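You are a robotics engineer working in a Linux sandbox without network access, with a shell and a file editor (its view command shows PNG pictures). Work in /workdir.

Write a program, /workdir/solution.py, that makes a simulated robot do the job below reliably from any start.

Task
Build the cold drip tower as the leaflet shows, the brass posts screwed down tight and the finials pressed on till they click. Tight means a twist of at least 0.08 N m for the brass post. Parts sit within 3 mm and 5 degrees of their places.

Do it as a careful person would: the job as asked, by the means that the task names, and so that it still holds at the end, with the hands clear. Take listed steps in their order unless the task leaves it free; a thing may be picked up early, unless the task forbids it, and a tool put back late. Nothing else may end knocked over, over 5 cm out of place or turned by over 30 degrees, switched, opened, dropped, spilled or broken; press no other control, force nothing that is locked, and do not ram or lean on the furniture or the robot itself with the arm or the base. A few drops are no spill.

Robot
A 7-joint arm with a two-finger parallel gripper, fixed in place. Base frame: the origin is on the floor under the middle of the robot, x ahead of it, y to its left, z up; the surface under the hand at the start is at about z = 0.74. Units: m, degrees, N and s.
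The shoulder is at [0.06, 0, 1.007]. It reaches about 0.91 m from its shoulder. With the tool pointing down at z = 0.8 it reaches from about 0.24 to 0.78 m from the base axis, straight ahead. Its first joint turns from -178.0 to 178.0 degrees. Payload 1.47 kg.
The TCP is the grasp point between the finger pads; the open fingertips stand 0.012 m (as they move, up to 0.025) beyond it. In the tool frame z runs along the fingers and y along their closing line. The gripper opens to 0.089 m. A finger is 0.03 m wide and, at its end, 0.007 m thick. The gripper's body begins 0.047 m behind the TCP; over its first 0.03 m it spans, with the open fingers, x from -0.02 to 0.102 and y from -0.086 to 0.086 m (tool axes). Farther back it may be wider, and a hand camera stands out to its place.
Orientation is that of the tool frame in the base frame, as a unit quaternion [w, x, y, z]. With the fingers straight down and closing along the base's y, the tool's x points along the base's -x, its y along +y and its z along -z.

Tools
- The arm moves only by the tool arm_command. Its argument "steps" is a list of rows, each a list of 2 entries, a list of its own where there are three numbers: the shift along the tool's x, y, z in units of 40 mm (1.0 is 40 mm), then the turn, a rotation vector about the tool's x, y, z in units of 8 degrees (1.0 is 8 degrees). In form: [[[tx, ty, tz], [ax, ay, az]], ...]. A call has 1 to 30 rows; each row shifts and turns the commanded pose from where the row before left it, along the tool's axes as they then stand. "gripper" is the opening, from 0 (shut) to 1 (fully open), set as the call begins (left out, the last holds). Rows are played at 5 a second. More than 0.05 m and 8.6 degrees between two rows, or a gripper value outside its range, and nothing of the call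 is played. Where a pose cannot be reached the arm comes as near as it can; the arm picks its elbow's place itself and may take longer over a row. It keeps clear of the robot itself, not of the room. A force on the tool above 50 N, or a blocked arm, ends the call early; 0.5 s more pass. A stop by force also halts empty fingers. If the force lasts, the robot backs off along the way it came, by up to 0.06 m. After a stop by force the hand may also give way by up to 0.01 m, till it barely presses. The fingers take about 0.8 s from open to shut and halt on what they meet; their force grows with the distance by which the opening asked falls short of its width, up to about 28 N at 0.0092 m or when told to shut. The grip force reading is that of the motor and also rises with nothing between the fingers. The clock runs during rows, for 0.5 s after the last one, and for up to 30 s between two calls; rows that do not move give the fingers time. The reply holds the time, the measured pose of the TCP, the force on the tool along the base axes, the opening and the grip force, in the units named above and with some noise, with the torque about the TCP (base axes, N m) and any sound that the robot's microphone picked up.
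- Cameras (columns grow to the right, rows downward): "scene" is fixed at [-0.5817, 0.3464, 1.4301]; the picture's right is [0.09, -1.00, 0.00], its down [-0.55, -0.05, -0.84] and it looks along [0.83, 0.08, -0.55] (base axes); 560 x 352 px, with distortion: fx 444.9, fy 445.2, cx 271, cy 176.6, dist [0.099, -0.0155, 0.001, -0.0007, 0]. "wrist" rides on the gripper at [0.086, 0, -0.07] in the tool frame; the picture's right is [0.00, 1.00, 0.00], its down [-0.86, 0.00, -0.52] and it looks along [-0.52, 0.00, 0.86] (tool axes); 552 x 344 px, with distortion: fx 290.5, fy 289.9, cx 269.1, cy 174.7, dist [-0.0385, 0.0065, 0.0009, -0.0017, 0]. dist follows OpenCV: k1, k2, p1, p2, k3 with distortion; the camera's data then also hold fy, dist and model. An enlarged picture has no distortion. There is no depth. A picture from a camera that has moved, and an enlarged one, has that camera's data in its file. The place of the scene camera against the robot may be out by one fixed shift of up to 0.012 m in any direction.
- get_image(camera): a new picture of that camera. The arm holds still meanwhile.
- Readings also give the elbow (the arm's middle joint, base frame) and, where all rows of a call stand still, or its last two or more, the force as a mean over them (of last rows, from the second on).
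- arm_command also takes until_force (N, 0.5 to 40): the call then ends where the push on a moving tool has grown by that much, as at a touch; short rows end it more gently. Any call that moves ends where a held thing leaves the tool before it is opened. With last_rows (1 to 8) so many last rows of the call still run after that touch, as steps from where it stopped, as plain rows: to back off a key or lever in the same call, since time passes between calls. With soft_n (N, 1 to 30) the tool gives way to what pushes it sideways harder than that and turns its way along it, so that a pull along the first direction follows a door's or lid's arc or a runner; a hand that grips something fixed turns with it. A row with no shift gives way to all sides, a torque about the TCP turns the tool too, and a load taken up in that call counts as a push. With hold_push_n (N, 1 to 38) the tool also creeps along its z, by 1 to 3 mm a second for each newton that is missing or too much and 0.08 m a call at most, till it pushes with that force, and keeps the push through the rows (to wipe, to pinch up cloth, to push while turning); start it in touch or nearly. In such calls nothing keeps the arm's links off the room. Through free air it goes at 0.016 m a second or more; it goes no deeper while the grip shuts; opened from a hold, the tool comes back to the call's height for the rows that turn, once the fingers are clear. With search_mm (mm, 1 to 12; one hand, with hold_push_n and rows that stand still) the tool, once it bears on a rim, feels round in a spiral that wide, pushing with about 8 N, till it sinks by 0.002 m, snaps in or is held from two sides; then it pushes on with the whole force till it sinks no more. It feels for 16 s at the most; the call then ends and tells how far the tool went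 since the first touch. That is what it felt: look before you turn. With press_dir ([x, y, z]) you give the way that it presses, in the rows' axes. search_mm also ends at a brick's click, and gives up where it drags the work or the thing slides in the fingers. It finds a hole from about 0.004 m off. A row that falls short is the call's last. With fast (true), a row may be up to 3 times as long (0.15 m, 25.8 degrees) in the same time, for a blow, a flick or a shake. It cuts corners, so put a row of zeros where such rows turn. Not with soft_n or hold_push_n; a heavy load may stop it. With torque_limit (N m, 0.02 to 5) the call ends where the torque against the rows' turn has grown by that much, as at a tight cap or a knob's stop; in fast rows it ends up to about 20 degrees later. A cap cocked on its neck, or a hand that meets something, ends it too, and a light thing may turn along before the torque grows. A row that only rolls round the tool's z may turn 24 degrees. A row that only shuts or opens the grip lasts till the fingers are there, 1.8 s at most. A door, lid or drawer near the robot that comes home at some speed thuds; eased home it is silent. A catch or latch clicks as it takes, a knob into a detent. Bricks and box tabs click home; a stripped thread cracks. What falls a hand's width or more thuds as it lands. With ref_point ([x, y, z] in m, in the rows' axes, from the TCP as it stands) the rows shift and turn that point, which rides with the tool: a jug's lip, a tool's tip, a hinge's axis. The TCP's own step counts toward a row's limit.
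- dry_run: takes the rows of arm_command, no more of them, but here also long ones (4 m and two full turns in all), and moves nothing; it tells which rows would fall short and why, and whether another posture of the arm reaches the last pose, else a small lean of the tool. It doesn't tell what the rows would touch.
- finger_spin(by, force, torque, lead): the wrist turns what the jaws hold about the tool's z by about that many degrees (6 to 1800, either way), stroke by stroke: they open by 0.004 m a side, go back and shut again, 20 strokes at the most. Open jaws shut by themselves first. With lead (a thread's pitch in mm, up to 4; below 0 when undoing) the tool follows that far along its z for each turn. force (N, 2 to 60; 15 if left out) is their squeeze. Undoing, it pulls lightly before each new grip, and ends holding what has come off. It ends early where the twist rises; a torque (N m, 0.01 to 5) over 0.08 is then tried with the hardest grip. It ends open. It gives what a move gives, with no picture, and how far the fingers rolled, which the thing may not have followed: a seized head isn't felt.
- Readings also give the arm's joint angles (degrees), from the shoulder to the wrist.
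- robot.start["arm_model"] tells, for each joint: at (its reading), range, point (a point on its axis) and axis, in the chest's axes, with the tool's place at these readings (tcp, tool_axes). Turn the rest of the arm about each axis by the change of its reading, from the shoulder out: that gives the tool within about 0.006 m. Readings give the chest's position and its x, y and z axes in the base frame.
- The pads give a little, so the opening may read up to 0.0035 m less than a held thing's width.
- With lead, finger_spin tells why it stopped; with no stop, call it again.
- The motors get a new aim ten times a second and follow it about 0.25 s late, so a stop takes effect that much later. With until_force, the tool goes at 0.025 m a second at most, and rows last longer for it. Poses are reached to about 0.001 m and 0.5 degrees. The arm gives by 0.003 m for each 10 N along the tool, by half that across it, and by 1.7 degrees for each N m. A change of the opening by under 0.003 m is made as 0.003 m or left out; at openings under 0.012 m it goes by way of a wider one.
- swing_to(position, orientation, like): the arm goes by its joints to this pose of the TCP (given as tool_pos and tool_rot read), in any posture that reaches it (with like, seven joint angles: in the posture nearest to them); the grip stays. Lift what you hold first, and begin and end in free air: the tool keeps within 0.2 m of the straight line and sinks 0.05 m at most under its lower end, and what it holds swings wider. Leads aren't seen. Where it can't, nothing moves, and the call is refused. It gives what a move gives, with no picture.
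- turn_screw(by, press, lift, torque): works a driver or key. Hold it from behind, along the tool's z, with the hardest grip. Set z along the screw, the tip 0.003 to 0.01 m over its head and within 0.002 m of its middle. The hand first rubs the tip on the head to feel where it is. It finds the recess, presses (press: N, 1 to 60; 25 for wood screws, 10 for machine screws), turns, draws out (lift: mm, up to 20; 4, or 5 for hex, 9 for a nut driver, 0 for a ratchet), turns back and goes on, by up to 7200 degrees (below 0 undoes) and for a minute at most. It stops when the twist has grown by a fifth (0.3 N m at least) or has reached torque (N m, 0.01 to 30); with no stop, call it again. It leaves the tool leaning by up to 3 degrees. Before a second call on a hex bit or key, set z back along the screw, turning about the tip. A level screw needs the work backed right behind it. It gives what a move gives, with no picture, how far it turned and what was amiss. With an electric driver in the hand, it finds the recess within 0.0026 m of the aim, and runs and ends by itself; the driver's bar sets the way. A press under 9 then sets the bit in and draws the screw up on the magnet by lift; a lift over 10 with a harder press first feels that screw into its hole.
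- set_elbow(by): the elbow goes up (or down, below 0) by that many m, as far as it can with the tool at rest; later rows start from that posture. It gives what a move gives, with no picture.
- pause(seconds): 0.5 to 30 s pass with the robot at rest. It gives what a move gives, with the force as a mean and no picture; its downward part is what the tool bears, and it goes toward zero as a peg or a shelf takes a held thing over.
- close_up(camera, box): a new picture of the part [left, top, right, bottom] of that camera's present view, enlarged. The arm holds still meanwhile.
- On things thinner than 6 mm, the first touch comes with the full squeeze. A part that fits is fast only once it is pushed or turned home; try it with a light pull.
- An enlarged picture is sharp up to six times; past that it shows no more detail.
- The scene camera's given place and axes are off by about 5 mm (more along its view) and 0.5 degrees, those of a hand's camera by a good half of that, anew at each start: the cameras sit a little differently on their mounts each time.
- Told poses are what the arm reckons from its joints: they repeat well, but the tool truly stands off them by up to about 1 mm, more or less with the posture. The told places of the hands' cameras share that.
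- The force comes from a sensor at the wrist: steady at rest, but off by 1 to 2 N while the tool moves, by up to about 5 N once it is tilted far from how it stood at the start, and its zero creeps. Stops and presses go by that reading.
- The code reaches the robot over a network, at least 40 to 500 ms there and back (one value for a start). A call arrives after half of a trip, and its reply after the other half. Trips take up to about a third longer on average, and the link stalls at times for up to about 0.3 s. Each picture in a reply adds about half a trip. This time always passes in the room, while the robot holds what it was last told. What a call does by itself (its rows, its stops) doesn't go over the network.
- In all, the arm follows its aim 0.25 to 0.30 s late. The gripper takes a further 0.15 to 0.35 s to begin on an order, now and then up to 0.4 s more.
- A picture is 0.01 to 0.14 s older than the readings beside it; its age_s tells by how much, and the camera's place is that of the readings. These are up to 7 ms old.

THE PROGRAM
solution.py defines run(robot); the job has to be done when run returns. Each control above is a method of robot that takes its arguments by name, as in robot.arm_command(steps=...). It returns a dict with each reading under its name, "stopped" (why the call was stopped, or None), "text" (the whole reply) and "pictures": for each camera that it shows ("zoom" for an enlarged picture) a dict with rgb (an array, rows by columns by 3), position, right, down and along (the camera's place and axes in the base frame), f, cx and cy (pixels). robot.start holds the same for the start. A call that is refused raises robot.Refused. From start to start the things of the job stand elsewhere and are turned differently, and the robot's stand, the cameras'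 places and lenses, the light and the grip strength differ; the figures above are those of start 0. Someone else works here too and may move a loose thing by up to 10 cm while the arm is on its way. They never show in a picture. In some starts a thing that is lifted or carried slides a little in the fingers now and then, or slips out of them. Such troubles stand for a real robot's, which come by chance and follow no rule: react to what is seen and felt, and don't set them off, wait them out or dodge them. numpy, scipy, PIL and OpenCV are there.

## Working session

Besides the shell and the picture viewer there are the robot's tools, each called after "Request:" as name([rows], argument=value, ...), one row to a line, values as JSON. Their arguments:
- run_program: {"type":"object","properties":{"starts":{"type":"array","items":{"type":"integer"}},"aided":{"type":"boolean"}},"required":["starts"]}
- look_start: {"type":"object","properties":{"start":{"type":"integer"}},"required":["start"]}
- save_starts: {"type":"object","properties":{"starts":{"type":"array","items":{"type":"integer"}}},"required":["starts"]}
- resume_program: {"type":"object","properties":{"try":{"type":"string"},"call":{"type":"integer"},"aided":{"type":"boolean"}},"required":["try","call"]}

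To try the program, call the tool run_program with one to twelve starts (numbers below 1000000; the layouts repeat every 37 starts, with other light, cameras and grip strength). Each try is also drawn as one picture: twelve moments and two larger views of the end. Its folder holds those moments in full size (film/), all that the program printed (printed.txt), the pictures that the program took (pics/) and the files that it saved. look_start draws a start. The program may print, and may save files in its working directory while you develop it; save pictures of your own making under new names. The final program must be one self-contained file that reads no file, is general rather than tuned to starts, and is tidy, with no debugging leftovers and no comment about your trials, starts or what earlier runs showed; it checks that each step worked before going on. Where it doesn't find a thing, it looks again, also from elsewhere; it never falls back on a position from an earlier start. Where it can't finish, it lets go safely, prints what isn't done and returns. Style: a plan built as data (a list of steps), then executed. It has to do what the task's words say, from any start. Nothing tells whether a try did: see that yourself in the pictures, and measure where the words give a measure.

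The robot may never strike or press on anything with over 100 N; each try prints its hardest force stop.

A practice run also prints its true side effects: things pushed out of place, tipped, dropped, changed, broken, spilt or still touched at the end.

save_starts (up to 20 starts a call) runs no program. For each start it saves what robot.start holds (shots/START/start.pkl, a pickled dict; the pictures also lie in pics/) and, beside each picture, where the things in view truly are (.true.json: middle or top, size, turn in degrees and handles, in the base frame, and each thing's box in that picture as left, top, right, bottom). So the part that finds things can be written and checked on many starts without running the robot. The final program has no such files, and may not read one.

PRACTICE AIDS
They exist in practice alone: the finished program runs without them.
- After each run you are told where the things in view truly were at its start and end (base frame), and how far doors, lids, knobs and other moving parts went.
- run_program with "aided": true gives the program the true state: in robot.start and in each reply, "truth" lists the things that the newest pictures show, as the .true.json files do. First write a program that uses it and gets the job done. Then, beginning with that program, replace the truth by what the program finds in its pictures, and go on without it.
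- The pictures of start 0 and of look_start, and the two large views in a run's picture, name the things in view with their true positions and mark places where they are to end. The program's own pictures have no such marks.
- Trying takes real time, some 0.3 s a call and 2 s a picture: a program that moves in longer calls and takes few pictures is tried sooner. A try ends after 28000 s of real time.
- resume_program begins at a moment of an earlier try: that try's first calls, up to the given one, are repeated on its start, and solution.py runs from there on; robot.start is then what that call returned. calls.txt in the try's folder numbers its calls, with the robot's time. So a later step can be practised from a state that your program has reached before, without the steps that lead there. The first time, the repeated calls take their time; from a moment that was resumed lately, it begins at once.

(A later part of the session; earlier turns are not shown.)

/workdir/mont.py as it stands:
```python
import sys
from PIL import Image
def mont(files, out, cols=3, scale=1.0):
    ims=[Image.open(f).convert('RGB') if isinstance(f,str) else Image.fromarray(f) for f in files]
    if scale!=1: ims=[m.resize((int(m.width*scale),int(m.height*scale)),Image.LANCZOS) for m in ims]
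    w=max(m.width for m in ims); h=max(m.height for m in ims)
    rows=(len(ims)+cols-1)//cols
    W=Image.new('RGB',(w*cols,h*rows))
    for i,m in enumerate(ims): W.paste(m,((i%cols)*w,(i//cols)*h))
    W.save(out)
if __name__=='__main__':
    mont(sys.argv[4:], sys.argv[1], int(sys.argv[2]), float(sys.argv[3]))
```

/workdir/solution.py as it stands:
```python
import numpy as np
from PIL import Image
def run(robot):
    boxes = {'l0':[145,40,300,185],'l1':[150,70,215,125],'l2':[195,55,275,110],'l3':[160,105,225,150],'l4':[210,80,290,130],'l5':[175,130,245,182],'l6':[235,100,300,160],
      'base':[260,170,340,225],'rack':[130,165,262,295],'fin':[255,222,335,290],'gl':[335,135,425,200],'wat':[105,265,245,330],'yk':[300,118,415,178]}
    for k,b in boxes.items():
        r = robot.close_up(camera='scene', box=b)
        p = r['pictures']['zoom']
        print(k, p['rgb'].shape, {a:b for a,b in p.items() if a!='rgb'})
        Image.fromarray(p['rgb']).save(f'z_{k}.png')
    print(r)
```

View /tmp/a.png

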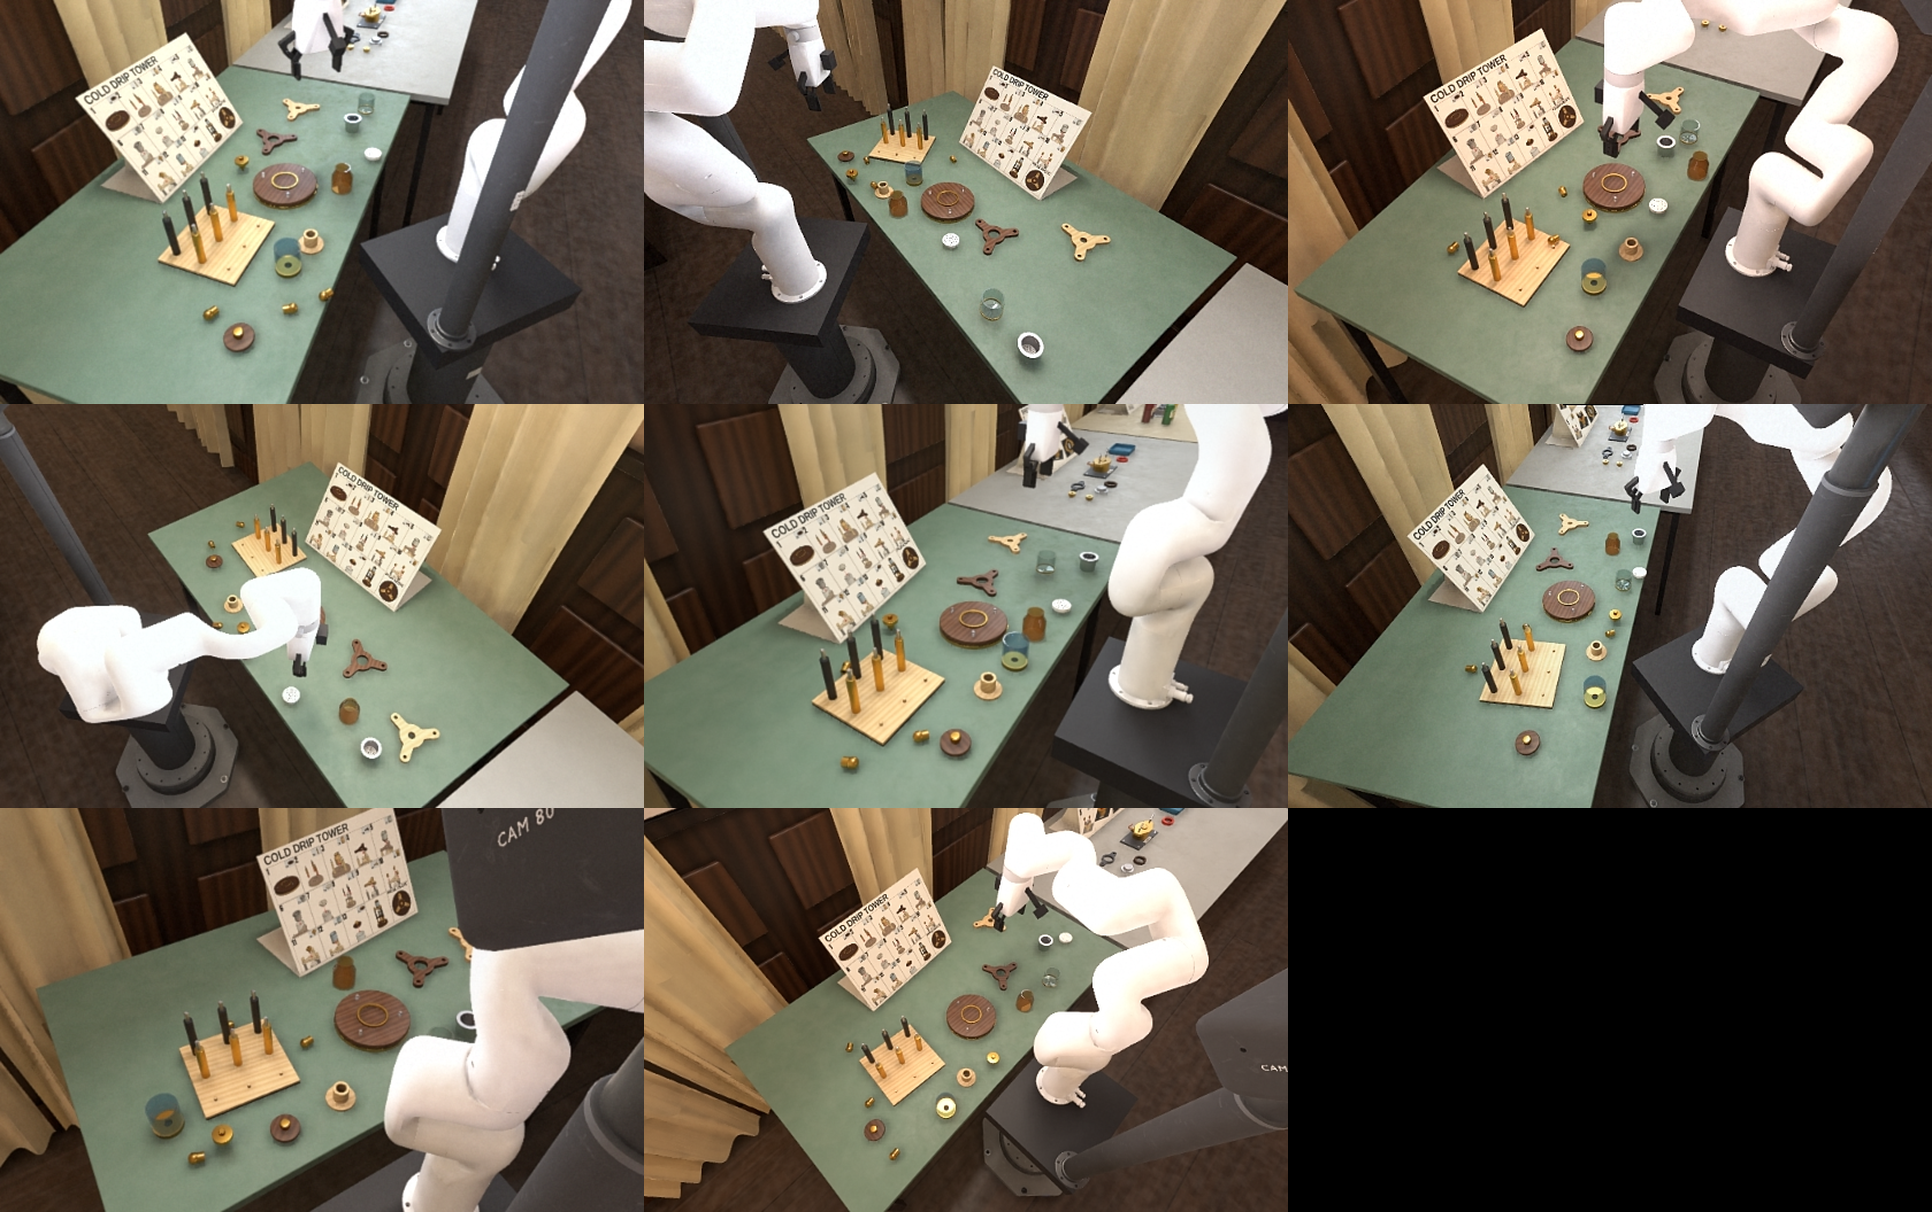

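View /tmp/b.png

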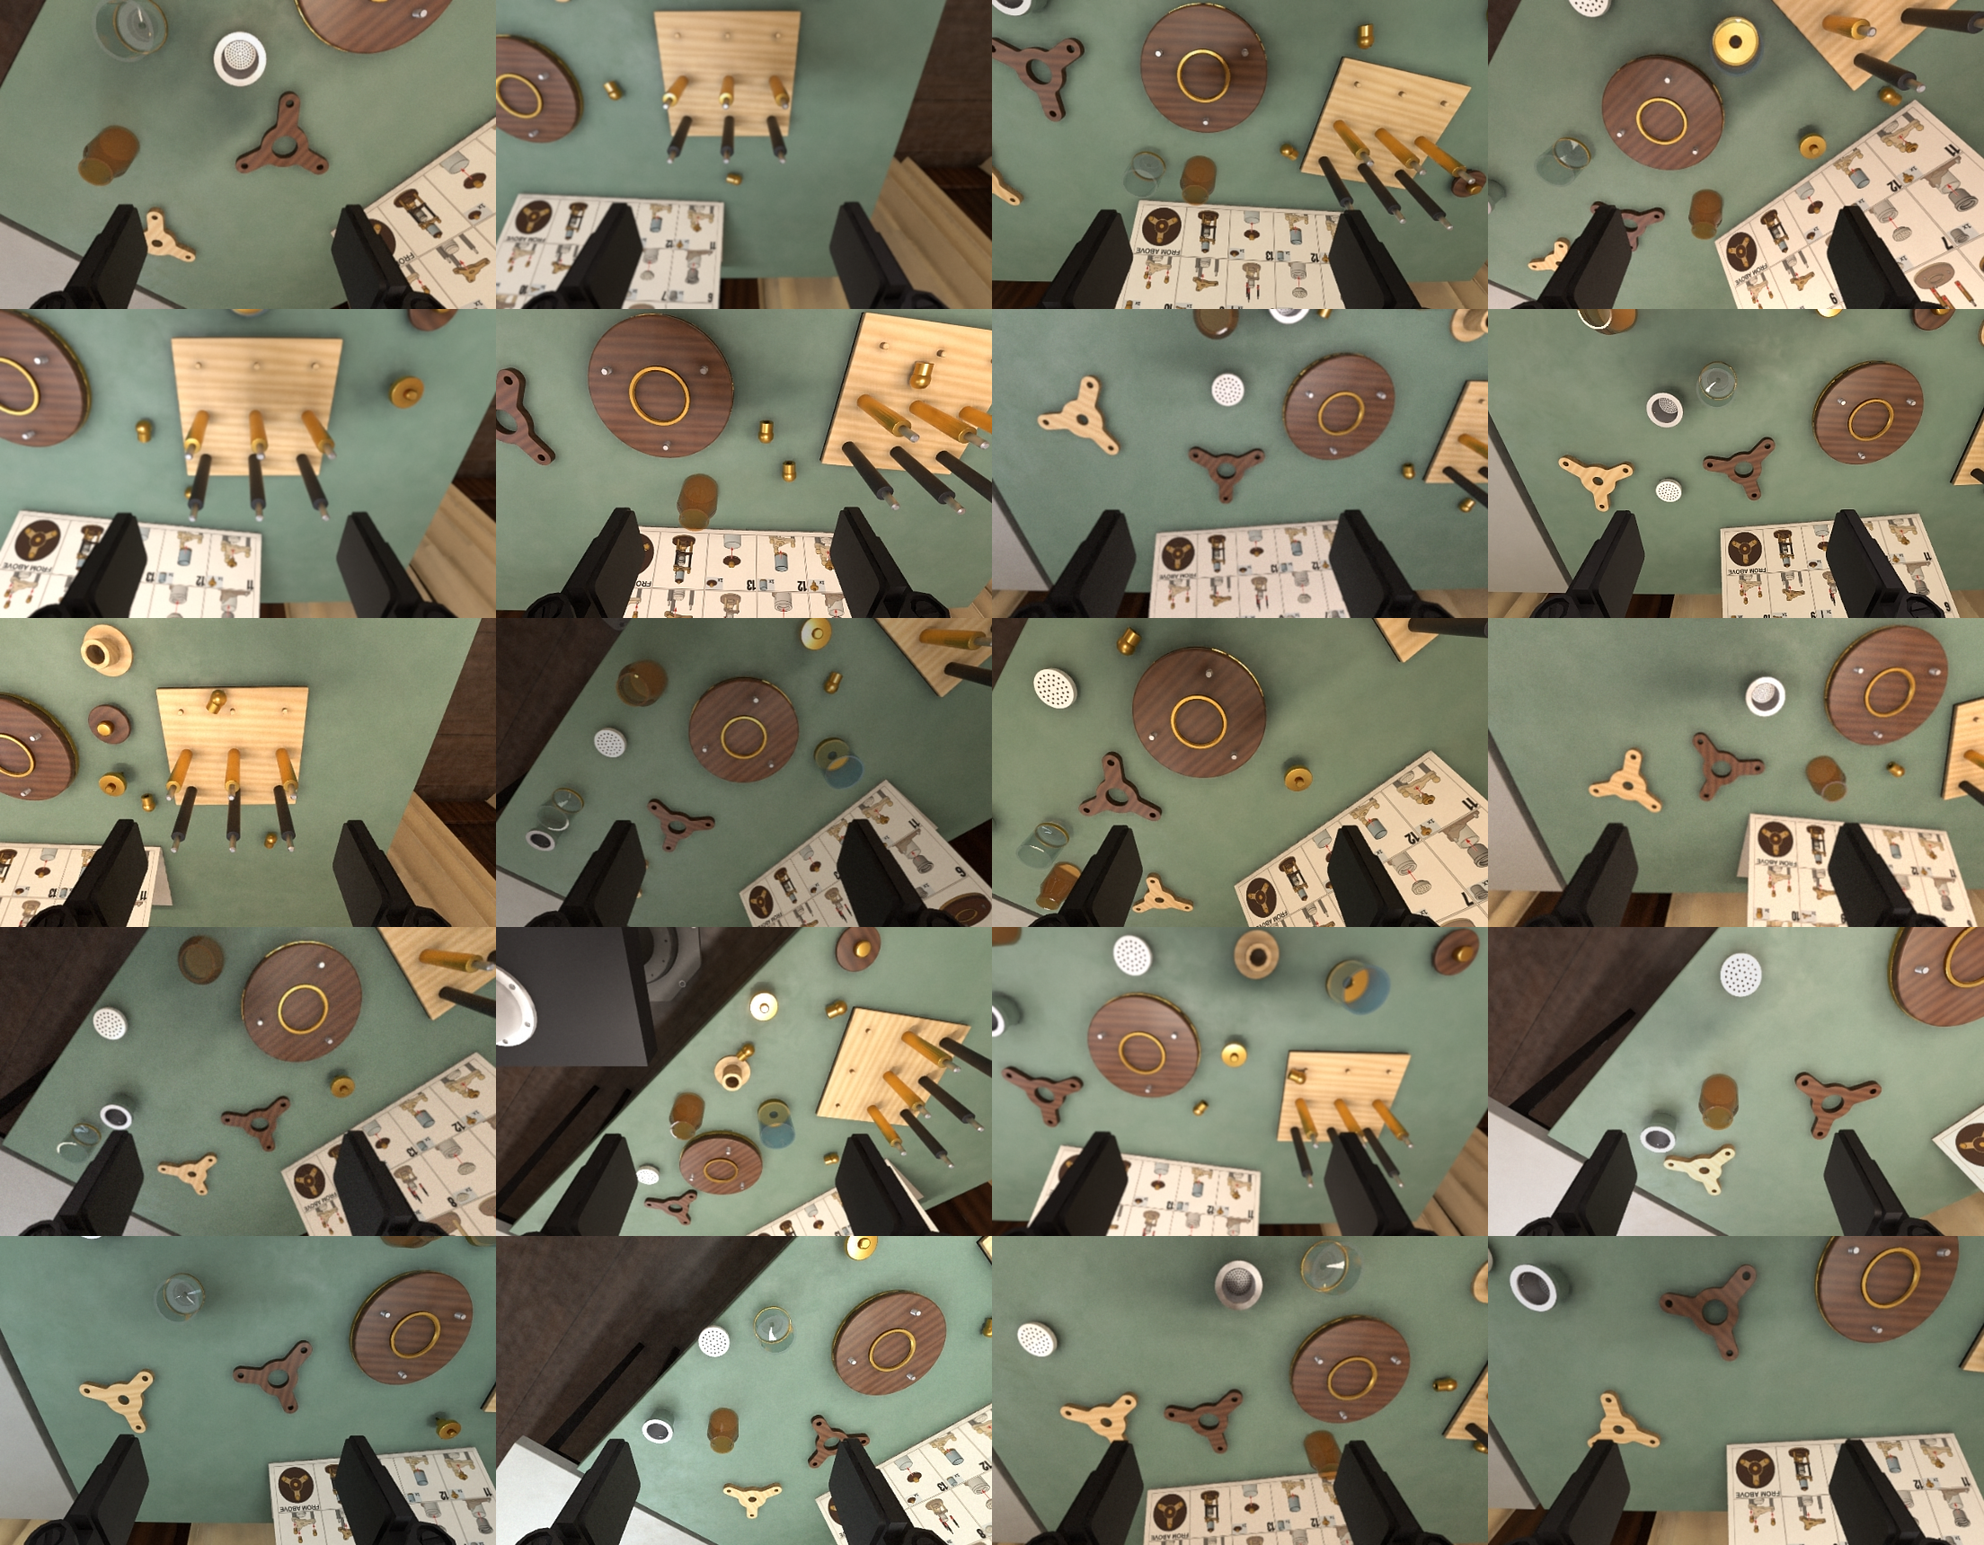

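```bash
mkdir -p /workdir/dev; cd /workdir; cat > dev/lib0.py <<'EOF'
import numpy as np, pickle, time
from scipy.spatial.transform import Rotation as Rot
np.set_printoptions(precision=4, suppress=True, linewidth=200)
def q2R(q): return Rot.from_quat([q[1],q[2],q[3],q[0]]).as_matrix()
def R2q(R):
    q=Rot.from_matrix(R).as_quat(); return [float(q[3]),float(q[0]),float(q[1]),float(q[2])]
def Rz(a): return Rot.from_euler('z',a,degrees=True).as_matrix()
def Ry(a): return Rot.from_euler('y',a,degrees=True).as_matrix()
def Rx(a): return Rot.from_euler('x',a,degrees=True).as_matrix()
def down(az,pitch=0):
    """tool x (camera side) toward azimuth az; pitch>0 leans the fingers toward the camera side"""
    return Rz(az)@np.diag([1.,-1,-1])@Ry(pitch)
CAM=np.array([0.0866,0,-0.0704])
class A:
    def __init__(s,robot):
        s.r=robot; s.take(robot.start); s.shots=[]
    def take(s,r):
        s.last=r
        if 'tool_pos' in r:
            s.p=np.array(r['tool_pos']); s.R=q2R(r['tool_rot']); s.st=r
        return r
    def rows(s,p,R,step=0.045,astep=8.0,p0=None,R0=None):
        p0=s.p if p0 is None else p0; R0=s.R if R0 is None else R0
        rv=Rot.from_matrix(R0.T@R).as_rotvec()
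        n=max(1,int(np.ceil(np.linalg.norm(p-p0)/step)),int(np.ceil(np.degrees(np.linalg.norm(rv))/astep)))
        out=[]
        for i in range(n):
            Ri=R0@Rot.from_rotvec(rv*i/n).as_matrix()
            out.append([(Ri.T@(p-p0)/n/0.04).tolist(),(np.degrees(rv)/n/8).tolist()])
        return out
    def go(s,p,R=None,step=0.045,v=True,**k):
        p=np.array(p,float); R=s.R if R is None else R
        rows=s.rows(p,R,step)
        t=time.time()
        for i in range(0,len(rows),30):
            r=s.take(s.r.arm_command(steps=rows[i:i+30],**k))
            if r['stopped']: break
        if v: print('go',p,'err',(s.p-p)*1000,np.degrees(Rot.from_matrix(R.T@s.R).as_rotvec()),'F',r['force'],'T',r['ft_torque'],'op',r['opening'],r['finger_force'],'stop',r['stopped'],'t',r['t'],round(time.time()-t,1),r['joint angles'],[k for k in r if k not in s.r.start],list(r.get('pictures',{})))
        return r
    def grip(s,w,n=1):
        r=s.take(s.r.arm_command(steps=[[[0,0,0],[0,0,0]]]*n,gripper=float(np.clip(w/0.089,0,1))))
        print('grip',w,r['opening'],r['finger_force'],r['force'],r['tool_pos'],r['t'])
        return r
    def swing(s,p,R,like=None):
        k={} if like is None else {'like':list(like)}
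        r=s.take(s.r.swing_to(position=[float(x) for x in p],orientation=R2q(R),**k))
        print('swing',p,'err',(s.p-p)*1000,r['joint angles'],r['stopped'],r['t'])
        return r
    def pic(s,name,cam='wrist'):
        t=time.time()
        r=s.r.get_image(camera=cam); p=r['pictures'][cam]
        s.shots.append(dict(name=name,pic=p,p=s.p,R=s.R,truth=r.get('truth'),op=s.st['opening'])); s.wp=p
        return p
    def zoom(s,name,P,rad,cam='wrist',p=None):
        if p is None:
            c=s.p+s.R@CAM; ax=s.R@np.array([[0,1,0],[-.856,0,-.517],[-.517,0,.856]]).T; f,cx,cy=290.5,269.1,174.7
        else:
            c=p['position']; ax=np.array([p['right'],p['down'],p['along']]).T; f,cx,cy=p['f'],p['cx'],p['cy']
        d=(np.array(P)-c)@ax; u=cx+f*d[0]/d[2]; v=cy+f*d[1]/d[2]; h=max(f*rad/d[2],29)
        box=[int(max(0,u-h*1.6)),int(max(0,v-h)),int(min(551,u+h*1.6)),int(min(343,v+h))]
        r=s.r.close_up(camera=cam,box=box); p=r['pictures']['zoom']
        s.shots.append(dict(name=name,pic=p,p=s.p,R=s.R,truth=r.get('truth'),box=box,op=s.st['opening']))
        return p
    def view(s,P,az,slant,dist):
        """camera looks at P from azimuth az, slant degrees from the vertical"""
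        R=down(az,31.1-slant)
        al=R@np.array([-.517,0,.856])
        return np.array(P)-al*dist-R@CAM,R
    def save(s,n='shots.pkl'): pickle.dump(s.shots,open(n,'wb'))
EOF
cat > dev/e1.py <<'EOF'
def run(robot):
    a=A(robot)
    try:
        r=a.go(a.p+[0,0,0.1]); print(r['text'])
        a.go(a.p+[0,0,0.0]); a.go(a.p+[0.0005,0,0.0]); a.go(a.p+[0.0005,0,0.0]);
        print(robot.dry_run(steps=[[[-10,0,0],[0,0,0]],[[0,0,0],[0,0,10]],[[0,0,0],[0,0,-20]]]))
        a.go(a.p,down(120)); a.go(a.p,down(60))
        B=np.array([0.345,0.375,0.765])
        for az,sl in [(120,0),(120,40),(60,40),(0,40),(-60,40),(-110,40),(-110,0)]:
            p,R=a.view(B,az,sl,0.26); a.go(p,R); a.pic(f'base_{az}_{sl}'); a.zoom(f'basez_{az}_{sl}',B,0.095)
        t=time.time(); r=robot.get_image(camera='wrist'); print(time.time()-t, r['text'], r.keys())
        r=robot.pause(seconds=1); print(r['text'])
    finally:
        a.save()
EOF
cat dev/lib0.py dev/e1.py > solution.py
```

```text
(no output)
```

Request:
run_program(starts=[0], aided=true)

```text
start 0: the program ran to its end; ended at 31 s after 30 calls; force stops 0; side effects: none; picture: runs/003_start0/film.png
truly, at the start (base frame, m): black post middle [0.144, 0.683, 0.816], turned -39.0 degrees; black post middle [0.199, 0.639, 0.816], turned -39.0 degrees; black post middle [0.253, 0.595, 0.816], turned -39.0 degrees; walnut yoke middle [0.57, 0.306, 0.746], turned -31.0 degrees; maple yoke middle [0.764, 0.1, 0.746], turned -36.0 degrees; amber flask middle [0.562, 0.065, 0.776], turned -99.0 degrees; brew cylinder middle [0.412, 0.129, 0.774], turned 85.0 degrees; steel sieve middle [0.443, 0.232, 0.761], turned 5.0 degrees; china spreader middle [0.293, 0.231, 0.748], turned -95.0 degrees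; drip valve middle [0.174, 0.32, 0.764], turned 13.0 degrees; water cylinder middle [-0.033, 0.657, 0.774], turned -159.0 degrees; walnut lid middle [0.005, 0.508, 0.754], turned -109.0 degrees; brass post middle [0.103, 0.632, 0.807], turned -39.0 degrees; brass finial middle [0.209, 0.763, 0.75], turned -90.0 degrees; brass post middle [0.158, 0.588, 0.807], turned -39.0 degrees; brass finial middle [0.188, 0.425, 0.75], turned -136.0 degrees
truly, at the end (base frame, m): black post middle [0.144, 0.683, 0.816], turned -39.0 degrees; black post middle [0.199, 0.639, 0.816], turned -39.0 degrees; black post middle [0.253, 0.595, 0.816], turned -39.0 degrees; walnut yoke middle [0.57, 0.306, 0.746], turned -31.0 degrees; maple yoke middle [0.764, 0.1, 0.746], turned -36.0 degrees; amber flask middle [0.562, 0.065, 0.776], turned -99.0 degrees; brew cylinder middle [0.412, 0.129, 0.774], turned 85.0 degrees; steel sieve middle [0.443, 0.232, 0.761], turned 5.0 degrees; china spreader middle [0.293, 0.231, 0.748], turned -95.0 degrees; drip valve middle [0.174, 0.32, 0.764], turned 13.0 degrees; water cylinder middle [-0.033, 0.657, 0.774], turned -159.0 degrees; walnut lid middle [0.005, 0.508, 0.754], turned -109.0 degrees; brass post middle [0.103, 0.632, 0.807], turned -39.0 degrees; brass finial middle [0.209, 0.763, 0.75], turned -90.0 degrees; brass post middle [0.158, 0.588, 0.807], turned -39.0 degrees; brass finial middle [0.188, 0.425, 0.75], turned -136.0 degrees
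 turn about the tool's z of"] []
go [0.4817 0.2332 1.0865] err [ 0.  -0.1  0. ] [0.0993 0.0573 0.2544] F [0.0, 0.1, -0.5] T [-0.01, 0.0, 0.0] op 0.0887 0.0 stop None t 8.8 1.2 [21.6, 0.8, 7.4, 96.3, -0.1, 82.9, -30.7] ["joints allow a turn about the tool's z of"] []
go [0.3638 0.3424 0.92  ] err [-0.6245 -0.595   0.1098] [ 0.3519  0.0712 -0.1171] F [0.1, 0.2, -0.5] T [0.0, 0.06, 0.03] op 0.0887 0.1 stop None t 11.3 1.1 [28.2, -0.4, 7.6, 129.5, 39.0, 54.8, -108.5] ["joints allow a turn about the tool's z of"] []
go [0.3096 0.4363 0.9079] err [-0.0075  0.5984 -1.1297] [-0.2331 -0.2332  0.0925] F [-0.3, 0.2, -0.6] T [-0.02, -0.04, 0.0] op 0.0887 0.1 stop None t 13.9 1.0 [46.3, 14.0, 18.5, 109.7, -13.6, 62.8, -48.6] ["joints allow a turn about the tool's z of"] []
go [0.3804 0.4363 0.9079] err [0.7075 0.0984 0.2703] [ 0.131  -0.032   0.0725] F [0.1, 0.3, -0.1] T [-0.03, 0.02, 0.0] op 0.0887 0.0 stop None t 16.8 1.0 [45.7, 23.9, 10.0, 94.0, -5.0, 71.4, -2.8] ["joints allow a turn about the tool's z of"] []
go [0.4158 0.375  0.9079] err [ 0.315  -0.1    -0.1297] [-0.1054 -0.0468  0.1231] F [-0.2, -0.1, 0.0] T [0.02, -0.03, 0.0] op 0.0887 0.0 stop None t 19.7 1.1 [42.5, 17.0, 1.6, 104.2, 6.3, 65.4, 41.2] ["joints allow a turn about the tool's z of"] []
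go [0.3804 0.3137 0.9079] err [-0.0925 -0.0984 -0.0297] [0.1933 0.0484 0.0593] F [-0.1, 0.1, -0.6] T [-0.01, 0.01, -0.01] op 0.0887 0.0 stop None t 22.8 1.1 [42.7, -1.1, -1.9, 129.2, 11.3, 50.6, 93.8] ["joints allow a turn about the tool's z of"] []
go [0.3208 0.3085 0.9079] err [-0.4901 -0.2839  0.4703] [-0.1884 -0.045  -0.1388] F [0.3, 0.0, -0.5] T [0.03, 0.03, 0.0] op 0.0887 0.1 stop None t 25.6 1.0 [45.0, -13.8, 3.4, 144.1, 6.5, 41.5, 153.8] ["joints allow a turn about the tool's z of"] []
go [0.3579 0.4104 0.92  ] err [0.6233 0.2215 0.6098] [ 0.1836 -0.0769  0.1645] F [-0.1, 0.2, -0.5] T [-0.06, 0.01, 0.03] op 0.0887 0.0 stop None t 28.0 0.9 [52.1, 36.8, 7.8, 72.7, -10.4, 101.4, 170.6] ["joints allow a turn about the tool's z of"] []
0.47754454612731934 taken dict_keys(['stopped', 'text', 'taken', 'truth', 'pictures'])
t: 30.6
tool_pos: [0.3585, 0.4104, 0.9202]
tool_rot: [-0.219, -0.552, 0.79, -0.155]
force: [0.0, 0.2, -0.1]
mean force: [-0.05, 0.06, -0.16]
ft_torque: [-0.02, 0.0, 0.0]
opening: 0.0887
finger_force: 0.1
joint angles: [52.1, 36.7, 7.8, 72.9, -10.3, 101.3, 170.5]
elbow: [0.1881, 0.176, 1.2109]
chest position: [-0.0, -0.0001, 1.0069]
chest axes: [[1.0, 0.0, 0.0], [0.0, 1.0, 0.0], [0.0, 0.0, 1.0]]
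```

```bash
cd /workdir; D=$(ls -d runs/* | tail -1); cut -c1-700 $D/printed.txt; ls $D
```

```text
go [0.4806 0.2332 1.0867] err [ 0.2 -0.1 -0.6] [0.0001 0.1146 0.0001] F [0.2, -0.4, -0.7] T [0.07, 0.02, 0.0] op 0.0887 0.0 stop None t 1.2 0.6 [21.6, 0.5, 7.4, 96.8, 0.0, 82.6, -150.9] ["joints allow a turn about the tool's z of"] []
t: 1.2
tool_pos: [0.4808, 0.2331, 1.0861]
tool_rot: [0.0, 0.001, 1.0, 0.001]
force: [0.2, -0.4, -0.7]
ft_torque: [0.07, 0.02, 0.0]
opening: 0.0887
finger_force: 0.0
joint angles: [21.6, 0.5, 7.4, 96.8, 0.0, 82.6, -150.9]
elbow: [0.1079, 0.0259, 1.3001]
joints allow a turn about the tool's z of: [320.0, -20.0]
chest position: [0.0001, -0.0001, 1.0069]
chest axes: [[1.0, 0.0, -0.0001], [0.0, 1.0, 0.0], [0.0001, 0.0, 1.0]]
go [0.4808 0.2331 1.0861] err [0.  0.4 0.3] [-0.0001 -0.1146 -0.0001] F [0.1, -0.3, -0.4] T [0.05, 0.01, 0.0] op 0.0887 0.1 stop None t 2.1 0.4 [21.7, 0.5, 7.4, 96.7, 0.0, 82.7, -150.9] ['mean force', "joints allow a turn about the tool's z of"] []
go [0.4813 0.2335 1.0864] err [ 0.4 -0.2  0.1] [0.0001 0.1146 0.0001] F [0.0, -0.1, -0.4] T [0.02, 0.0, 0.0] op 0.0887 0.0 stop None t 3.0 0.4 [21.6, 0.7, 7.4, 96.5, -0.1, 82.7, -150.9] ["joints allow a turn about the tool's z of"] []
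go [0.4822 0.2333 1.0865] err [-0.5  0.   0. ] [-0.0001 -0.1146 -0.0001] F [0.0, 0.0, -0.3] T [0.0, 0.0, -0.01] op 0.0887 0.0 stop None t 4.0 0.4 [21.6, 0.7, 7.4, 96.5, -0.1, 82.7, -150.9] ["joints allow a turn about the tool's z of"] []
{'stopped': None, 'text': 'would fall short: row 1, 2, 3 (row 1: the arm is stretched; short by 0.229 m and 0.0 degrees; no clear posture reaches the last pose from here)', 'would fall short': 'row 1, 2, 3 (row 1: the arm is stretched; short by 0.229 m and 0.0 degrees; no clear posture reaches the last pose from here)', 'truth': [{'name': 'black post', 'centre': [0.144, 0.683, 0.816], 'size': [0.018, 0.018, 0.128], 'yaw': -39.0, 'tilt': 0, 'foot_top_z': [0.752, 0.88]}, {'name': 'black post', 'centre': [0.199, 0.639, 0.816], 'size': [0.018, 0.018, 0.128], 'yaw': -39.0, 'tilt': 0, 'foot_top_z': [0.752, 0.88]}, {'name': 'black post', 'centre': [0.253, 0.595, 0.816], 'size': [0.018, 0.018, 0.128
go [0.4817 0.2333 1.0865] err [ 0.  -0.1  0. ] [0.     0.     0.0015] F [0.3, 0.0, -0.4] T [-0.01, 0.05, 0.0] op 0.0887 0.1 stop None t 6.5 0.9 [21.6, 0.8, 7.4, 96.4, -0.1, 82.8, -90.9] ["joints allow a turn about the tool's z of"] []
go [0.4817 0.2332 1.0865] err [ 0.  -0.1  0. ] [0.0993 0.0573 0.2544] F [0.0, 0.1, -0.5] T [-0.01, 0.0, 0.0] op 0.0887 0.0 stop None t 8.8 1.2 [21.6, 0.8, 7.4, 96.3, -0.1, 82.9, -30.7] ["joints allow a turn about the tool's z of"] []
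go [0.3638 0.3424 0.92  ] err [-0.6245 -0.595   0.1098] [ 0.3519  0.0712 -0.1171] F [0.1, 0.2, -0.5] T [0.0, 0.06, 0.03] op 0.0887 0.1 stop None t 11.3 1.1 [28.2, -0.4, 7.6, 129.5, 39.0, 54.8, -108.5] ["joints allow a turn about the tool's z of"] []
go [0.3096 0.4363 0.9079] err [-0.0075  0.5984 -1.1297] [-0.2331 -0.2332  0.0925] F [-0.3, 0.2, -0.6] T [-0.02, -0.04, 0.0] op 0.0887 0.1 stop None t 13.9 1.0 [46.3, 14.0, 18.5, 109.7, -13.6, 62.8, -48.6] ["joints allow a turn about the tool's z of"] []
go [0.3804 0.4363 0.9079] err [0.7075 0.0984 0.2703] [ 0.131  -0.032   0.0725] F [0.1, 0.3, -0.1] T [-0.03, 0.02, 0.0] op 0.0887 0.0 stop None t 16.8 1.0 [45.7, 23.9, 10.0, 94.0, -5.0, 71.4, -2.8] ["joints allow a turn about the tool's z of"] []
go [0.4158 0.375  0.9079] err [ 0.315  -0.1    -0.1297] [-0.1054 -0.0468  0.1231] F [-0.2, -0.1, 0.0] T [0.02, -0.03, 0.0] op 0.0887 0.0 stop None t 19.7 1.1 [42.5, 17.0, 1.6, 104.2, 6.3, 65.4, 41.2] ["joints allow a turn about the tool's z of"] []
go [0.3804 0.3137 0.9079] err [-0.0925 -0.0984 -0.0297] [0.1933 0.0484 0.0593] F [-0.1, 0.1, -0.6] T [-0.01, 0.01, -0.01] op 0.0887 0.0 stop None t 22.8 1.1 [42.7, -1.1, -1.9, 129.2, 11.3, 50.6, 93.8] ["joints allow a turn about the tool's z of"] []
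go [0.3208 0.3085 0.9079] err [-0.4901 -0.2839  0.4703] [-0.1884 -0.045  -0.1388] F [0.3, 0.0, -0.5] T [0.03, 0.03, 0.0] op 0.0887 0.1 stop None t 25.6 1.0 [45.0, -13.8, 3.4, 144.1, 6.5, 41.5, 153.8] ["joints allow a turn about the tool's z of"] []
go [0.3579 0.4104 0.92  ] err [0.6233 0.2215 0.6098] [ 0.1836 -0.0769  0.1645] F [-0.1, 0.2, -0.5] T [-0.06, 0.01, 0.03] op 0.0887 0.0 stop None t 28.0 0.9 [52.1, 36.8, 7.8, 72.7, -10.4, 101.4, 170.6] ["joints allow a turn about the tool's z of"] []
0.47754454612731934 taken dict_keys(['stopped', 'text', 'taken', 'truth', 'pictures'])
t: 30.6
tool_pos: [0.3585, 0.4104, 0.9202]
tool_rot: [-0.219, -0.552, 0.79, -0.155]
force: [0.0, 0.2, -0.1]
mean force: [-0.05, 0.06, -0.16]
ft_torque: [-0.02, 0.0, 0.0]
opening: 0.0887
finger_force: 0.1
joint angles: [52.1, 36.7, 7.8, 72.9, -10.3, 101.3, 170.5]
elbow: [0.1881, 0.176, 1.2109]
chest position: [-0.0, -0.0001, 1.0069]
chest axes: [[1.0, 0.0, 0.0], [0.0, 1.0, 0.0], [0.0, 0.0, 1.0]]
calls.txt
film
film.png
pics
printed.txt
shots.pkl
solution.py
```

```bash
cd /workdir; cat > dev/show.py <<'EOF'
import sys,pickle,re,cv2,numpy as np
sys.path.insert(0,'/workdir')
from mont import mont
S=pickle.load(open(sys.argv[1]+'/shots.pkl','rb'))
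ims=[]
for i,s in enumerate(S):
    if re.search(sys.argv[2],s['name']):
        m=s['pic']['rgb'].copy(); cv2.putText(m,f"{i} {s['name']}",(3,14),0,0.5,(255,255,0),1); ims.append(m)
mont(ims,'/tmp/a.png',int(sys.argv[3]),float(sys.argv[4]))
EOF
python3 dev/show.py runs/003_start0 . 4 0.85; python3 -c "
import pickle
for s in pickle.load(open('runs/003_start0/shots.pkl','rb'))[:4]: print(s.get('box'),{k:v for k,v in s['pic'].items() if k!='rgb'},s['pic']['rgb'].shape,[t['name'] for t in s['truth']])"
```

```text
None {'position': array([0.3446, 0.3747, 1.0252]), 'right': array([ 0.8655,  0.501 , -0.0051]), 'down': array([ 0.501 , -0.8655,  0.0018]), 'along': array([-0.0035, -0.0041, -1.    ]), 'f': 290.5, 'cx': 269.1, 'cy': 174.7, 'fy': 289.9, 'dist': array([-0.0385,  0.0065,  0.0009, -0.0017,  0.    ]), 'model': 'radial', 'age_s': 0.024} (344, 552, 3) ['black post', 'black post', 'black post', 'walnut yoke', 'maple yoke', 'amber flask', 'brew cylinder', 'steel sieve', 'china spreader', 'drip valve', 'water cylinder', 'walnut lid', 'brass post', 'brass finial', 'brass post', 'brass finial']
[101, 68, 440, 280] {'position': array([0.3448, 0.3746, 1.0252]), 'right': array([ 0.866 ,  0.5001, -0.0053]), 'down': array([ 0.5001, -0.866 ,  0.002 ]), 'along': array([-0.0036, -0.0044, -1.    ]), 'f': 464.4, 'cx': 272.5, 'cy': 174.7, 'age_s': 0.027} (347, 552, 3) ['black post', 'black post', 'black post', 'walnut yoke', 'maple yoke', 'amber flask', 'brew cylinder', 'steel sieve', 'china spreader', 'drip valve', 'water cylinder', 'walnut lid', 'brass post', 'brass finial', 'brass post', 'brass finial']
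None {'position': array([0.261 , 0.5206, 0.9634]), 'right': array([0.867 , 0.4982, 0.005 ]), 'down': array([ 0.3776, -0.6638,  0.6456]), 'along': array([ 0.325 , -0.5579, -0.7636]), 'f': 290.5, 'cx': 269.1, 'cy': 174.7, 'fy': 289.9, 'dist': array([-0.0385,  0.0065,  0.0009, -0.0017,  0.    ]), 'model': 'radial', 'age_s': 0.04} (344, 552, 3) ['black post', 'black post', 'black post', 'walnut yoke', 'maple yoke', 'amber flask', 'brew cylinder', 'steel sieve', 'china spreader', 'drip valve', 'water cylinder', 'walnut lid', 'brass post', 'brass finial', 'brass post', 'brass finial']
[97, 68, 438, 281] {'position': array([0.2611, 0.5203, 0.9633]), 'right': array([0.8671, 0.4981, 0.0047]), 'down': array([ 0.3778, -0.664 ,  0.6453]), 'along': array([ 0.3246, -0.5578, -0.7639]), 'f': 461.7, 'cx': 277.5, 'cy': 173.8, 'age_s': 0.03} (347, 552, 3) ['black post', 'black post', 'black post', 'walnut yoke', 'maple yoke', 'amber flask', 'brew cylinder', 'steel sieve', 'china spreader', 'drip valve', 'water cylinder', 'walnut lid', 'brass post', 'brass finial', 'brass post', 'brass finial']
```

View /tmp/a.png

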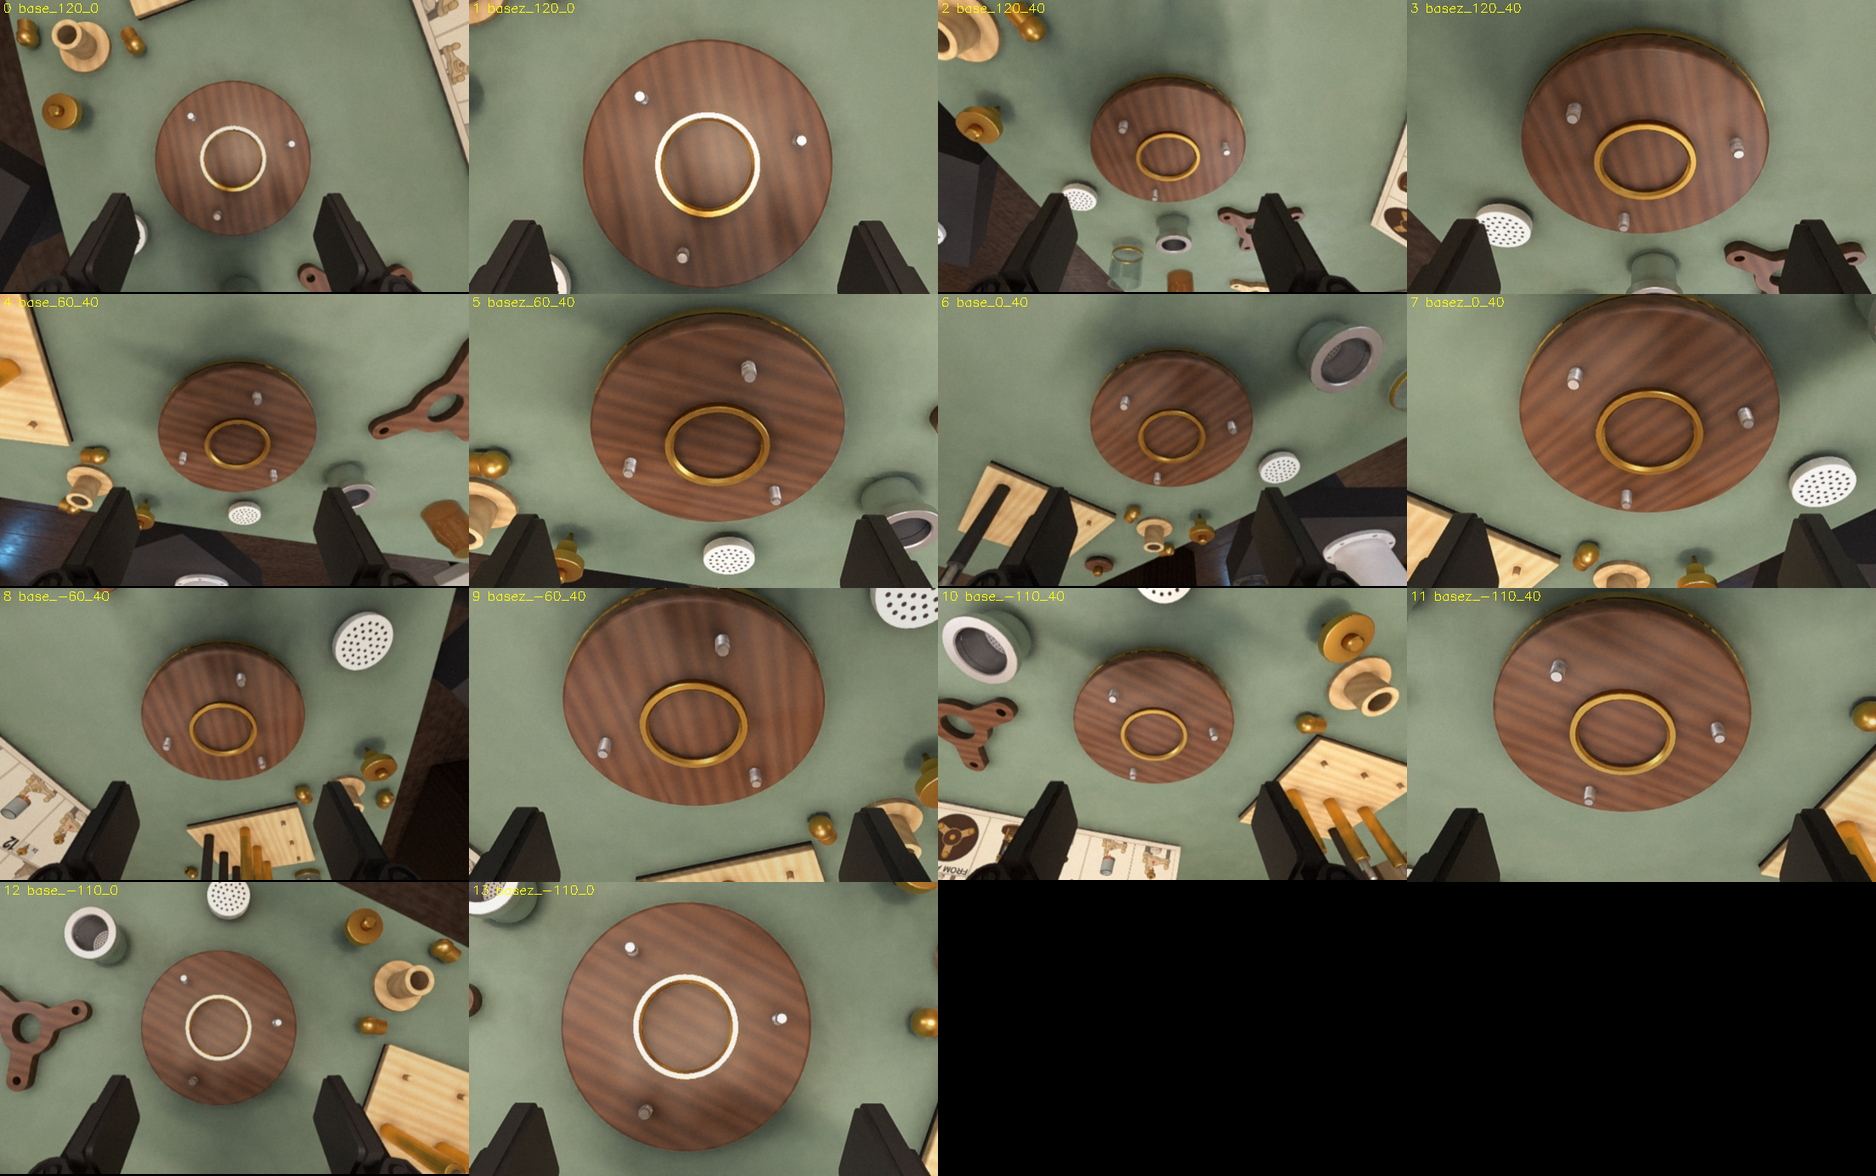

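```bash
cd /workdir; cat > dev/e2.py <<'EOF'
def run(robot):
    a=A(robot)
    T={}
    for t in robot.start['truth']: T.setdefault(t['name'],[]).append(np.array(t['centre']))
    def goto(p,R):
        a.go([a.p[0],a.p[1],max(a.p[2],0.97)],v=False)
        a.go([p[0],p[1],max(p[2],0.97)],R,v=False); a.go(p,R,v=False); a.take(robot.pause(seconds=0.5))
        if np.linalg.norm(a.p-p)>0.003: print('short',p,a.p,a.st['joint angles'])
    def views(name,P,rad,azs,d=0.2,sl=55):
        b=np.degrees(np.arctan2(P[1],P[0]-0.06))
        for az,s in azs:
            p,R=a.view(P,b+az,s,d if s>20 else 0.21); goto(p,R); a.zoom(f'{name}_{az}_{s}',P,rad)
    try:
        a.go(a.p,down(120),v=False)
        V=[(100,55),(0,10),(-100,55)]
        views('sieve',T['steel sieve'][0],0.04,V)
        views('walnut',T['walnut yoke'][0],0.085,[(-100,50),(-130,5),(130,5)])
        views('maple',T['maple yoke'][0],0.085,[(130,40),(100,45),(160,35)],d=0.25)
        views('flask',T['amber flask'][0],0.052,V)
        views('brew',T['brew cylinder'][0],0.052,V[::-1])
        views('spreader',T['china spreader'][0],0.032,[(100,65),(0,10),(-100,65)])
        views('valve',T['drip valve'][0],0.035,[(-100,65),(0,10),(-40,65)])
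        views('finial',T['brass finial'][1],0.022,[(-100,60),(0,10),(-40,45)])
        views('cup',np.array([0.135,0.405,0.755]),0.04,[(-100,55),(0,10),(100,55)])
        views('lid',T['walnut lid'][0],0.04,[(100,65),(0,10),(-100,65)])
        views('water',T['water cylinder'][0],0.052,[(-150,55),(100,10),(130,55)])
        views('rack',np.array([0.158,0.588,0.80]),0.10,[(150,55),(100,40),(-150,55),(-100,40)],d=0.3)
        views('pin',T['brass post'][0]+[0,0,0.045],0.02,[(-150,60),(150,60)],d=0.22)
        views('bpin',T['black post'][0]+[0,0,0.055],0.02,[(150,60),(-150,60)],d=0.22)
        views('peg',np.array([0.114,0.533,0.756]),0.02,[(-150,55),(150,55)],d=0.2)
        views('stud',np.array([0.279,0.384,0.77]),0.02,[(100,65),(-100,65)],d=0.2)
    finally:
        a.save()
EOF
cat dev/lib0.py dev/e2.py > solution.py
```

```text
(no output)
```

Request:
run_program(starts=[0], aided=true)

```text
start 0: the program crashed; ended at 63 s after 51 calls; force stops 0; side effects: none; picture: runs/004_start0/film.png
truly, at the start (base frame, m): black post middle [0.144, 0.683, 0.816], turned -39.0 degrees; black post middle [0.199, 0.639, 0.816], turned -39.0 degrees; black post middle [0.253, 0.595, 0.816], turned -39.0 degrees; walnut yoke middle [0.57, 0.306, 0.746], turned -31.0 degrees; maple yoke middle [0.764, 0.1, 0.746], turned -36.0 degrees; amber flask middle [0.562, 0.065, 0.776], turned -99.0 degrees; brew cylinder middle [0.412, 0.129, 0.774], turned 85.0 degrees; steel sieve middle [0.443, 0.232, 0.761], turned 5.0 degrees; china spreader middle [0.293, 0.231, 0.748], turned -95.0 degrees; drip valve middle [0.174, 0.32, 0.764], turned 13.0 degrees; water cylinder middle [-0.033, 0.657, 0.774], turned -159.0 degrees; walnut lid middle [0.005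, 0.508, 0.754], turned -109.0 degrees; brass post middle [0.103, 0.632, 0.807], turned -39.0 degrees; brass finial middle [0.209, 0.763, 0.75], turned -90.0 degrees; brass post middle [0.158, 0.588, 0.807], turned -39.0 degrees; brass finial middle [0.188, 0.425, 0.75], turned -136.0 degrees
truly, at the end (base frame, m): black post middle [0.144, 0.683, 0.816], turned -39.0 degrees; black post middle [0.199, 0.639, 0.816], turned -39.0 degrees; black post middle [0.253, 0.595, 0.816], turned -39.0 degrees; walnut yoke middle [0.57, 0.306, 0.746], turned -31.0 degrees; maple yoke middle [0.764, 0.1, 0.746], turned -36.0 degrees; amber flask middle [0.562, 0.065, 0.776], turned -99.0 degrees; brew cylinder middle [0.412, 0.129, 0.774], turned 85.0 degrees; steel sieve middle [0.443, 0.232, 0.761], turned 5.0 degrees; china spreader middle [0.293, 0.231, 0.748], turned -95.0 degrees; drip valve middle [0.174, 0.32, 0.764], turned 13.0 degrees; water cylinder middle [-0.033, 0.657, 0.774], turned -159.0 degrees; walnut lid middle [0.005, 0.508, 0.754], turned -109.0 degrees; brass post middle [0.103, 0.632, 0.807], turned -39.0 degrees; brass finial middle [0.209, 0.763, 0.75], turned -90.0 degrees; brass post middle [0.158, 0.588, 0.807], turned -39.0 degrees; brass finial middle [0.188, 0.425, 0.75], turned -136.0 degrees
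short [0.5968 0.2967 0.8539] [0.5722 0.3321 0.9586] [40.9, 63.5, -2.7, 20.5, -15.8, 115.5, 134.8]
short [0.7161 0.143  0.8813] [0.67   0.2007 0.9073] [54.6, 86.3, -110.4, 61.6, 87.6, 109.9, 175.3]
short [0.7404 0.1721 0.8751] [0.6684 0.2018 0.925 ] [53.5, 85.6, -113.1, 59.8, 89.0, 112.4, 175.2]
short [0.5452 0.1186 0.8614] [0.7004 0.1124 0.9676] [48.6, 81.3, -111.8, 67.0, 90.0, 108.1, 175.0]
Traceback (most recent call last):
  File "solution.py", line 88, in run
    views('flask',T['amber flask'][0],0.052,V)
    ~~~~~^^^^^^^^^^^^^^^^^^^^^^^^^^^^^^^^^^^^^
  File "solution.py", line 81, in views
    p,R=a.view(P,b+az,s,d if s>20 else 0.21); goto(p,R); a.zoom(f'{name}_{az}_{s}',P,rad)
                                                         ~~~~~~^^^^^^^^^^^^^^^^^^^^^^^^^^
  File "solution.py", line 61, in zoom
    r=s.r.close_up(camera=cam,box=box); p=r['pictures']['zoom']
Refused: -13 is not a number from 0 to 344
```

```bash
cd /workdir; D=$(ls -d runs/* | tail -1); python3 dev/show.py $D 'sieve|walnut|maple|flask|brew|spreader' 3 1; cp /tmp/a.png /tmp/b.png; python3 dev/show.py $D 'valve|finial|cup|lid|water|rack|pin|peg|stud' 4 0.9
```

```text
Traceback (most recent call last):
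  File "/workdir/dev/show.py", line 9, in <module>
    mont(ims,'/tmp/a.png',int(sys.argv[3]),float(sys.argv[4]))
    ~~~~^^^^^^^^^^^^^^^^^^^^^^^^^^^^^^^^^^^^^^^^^^^^^^^^^^^^^^
  File "/workdir/mont.py", line 6, in mont
    w=max(m.width for m in ims); h=max(m.height for m in ims)
ValueError: max() iterable argument is empty
```

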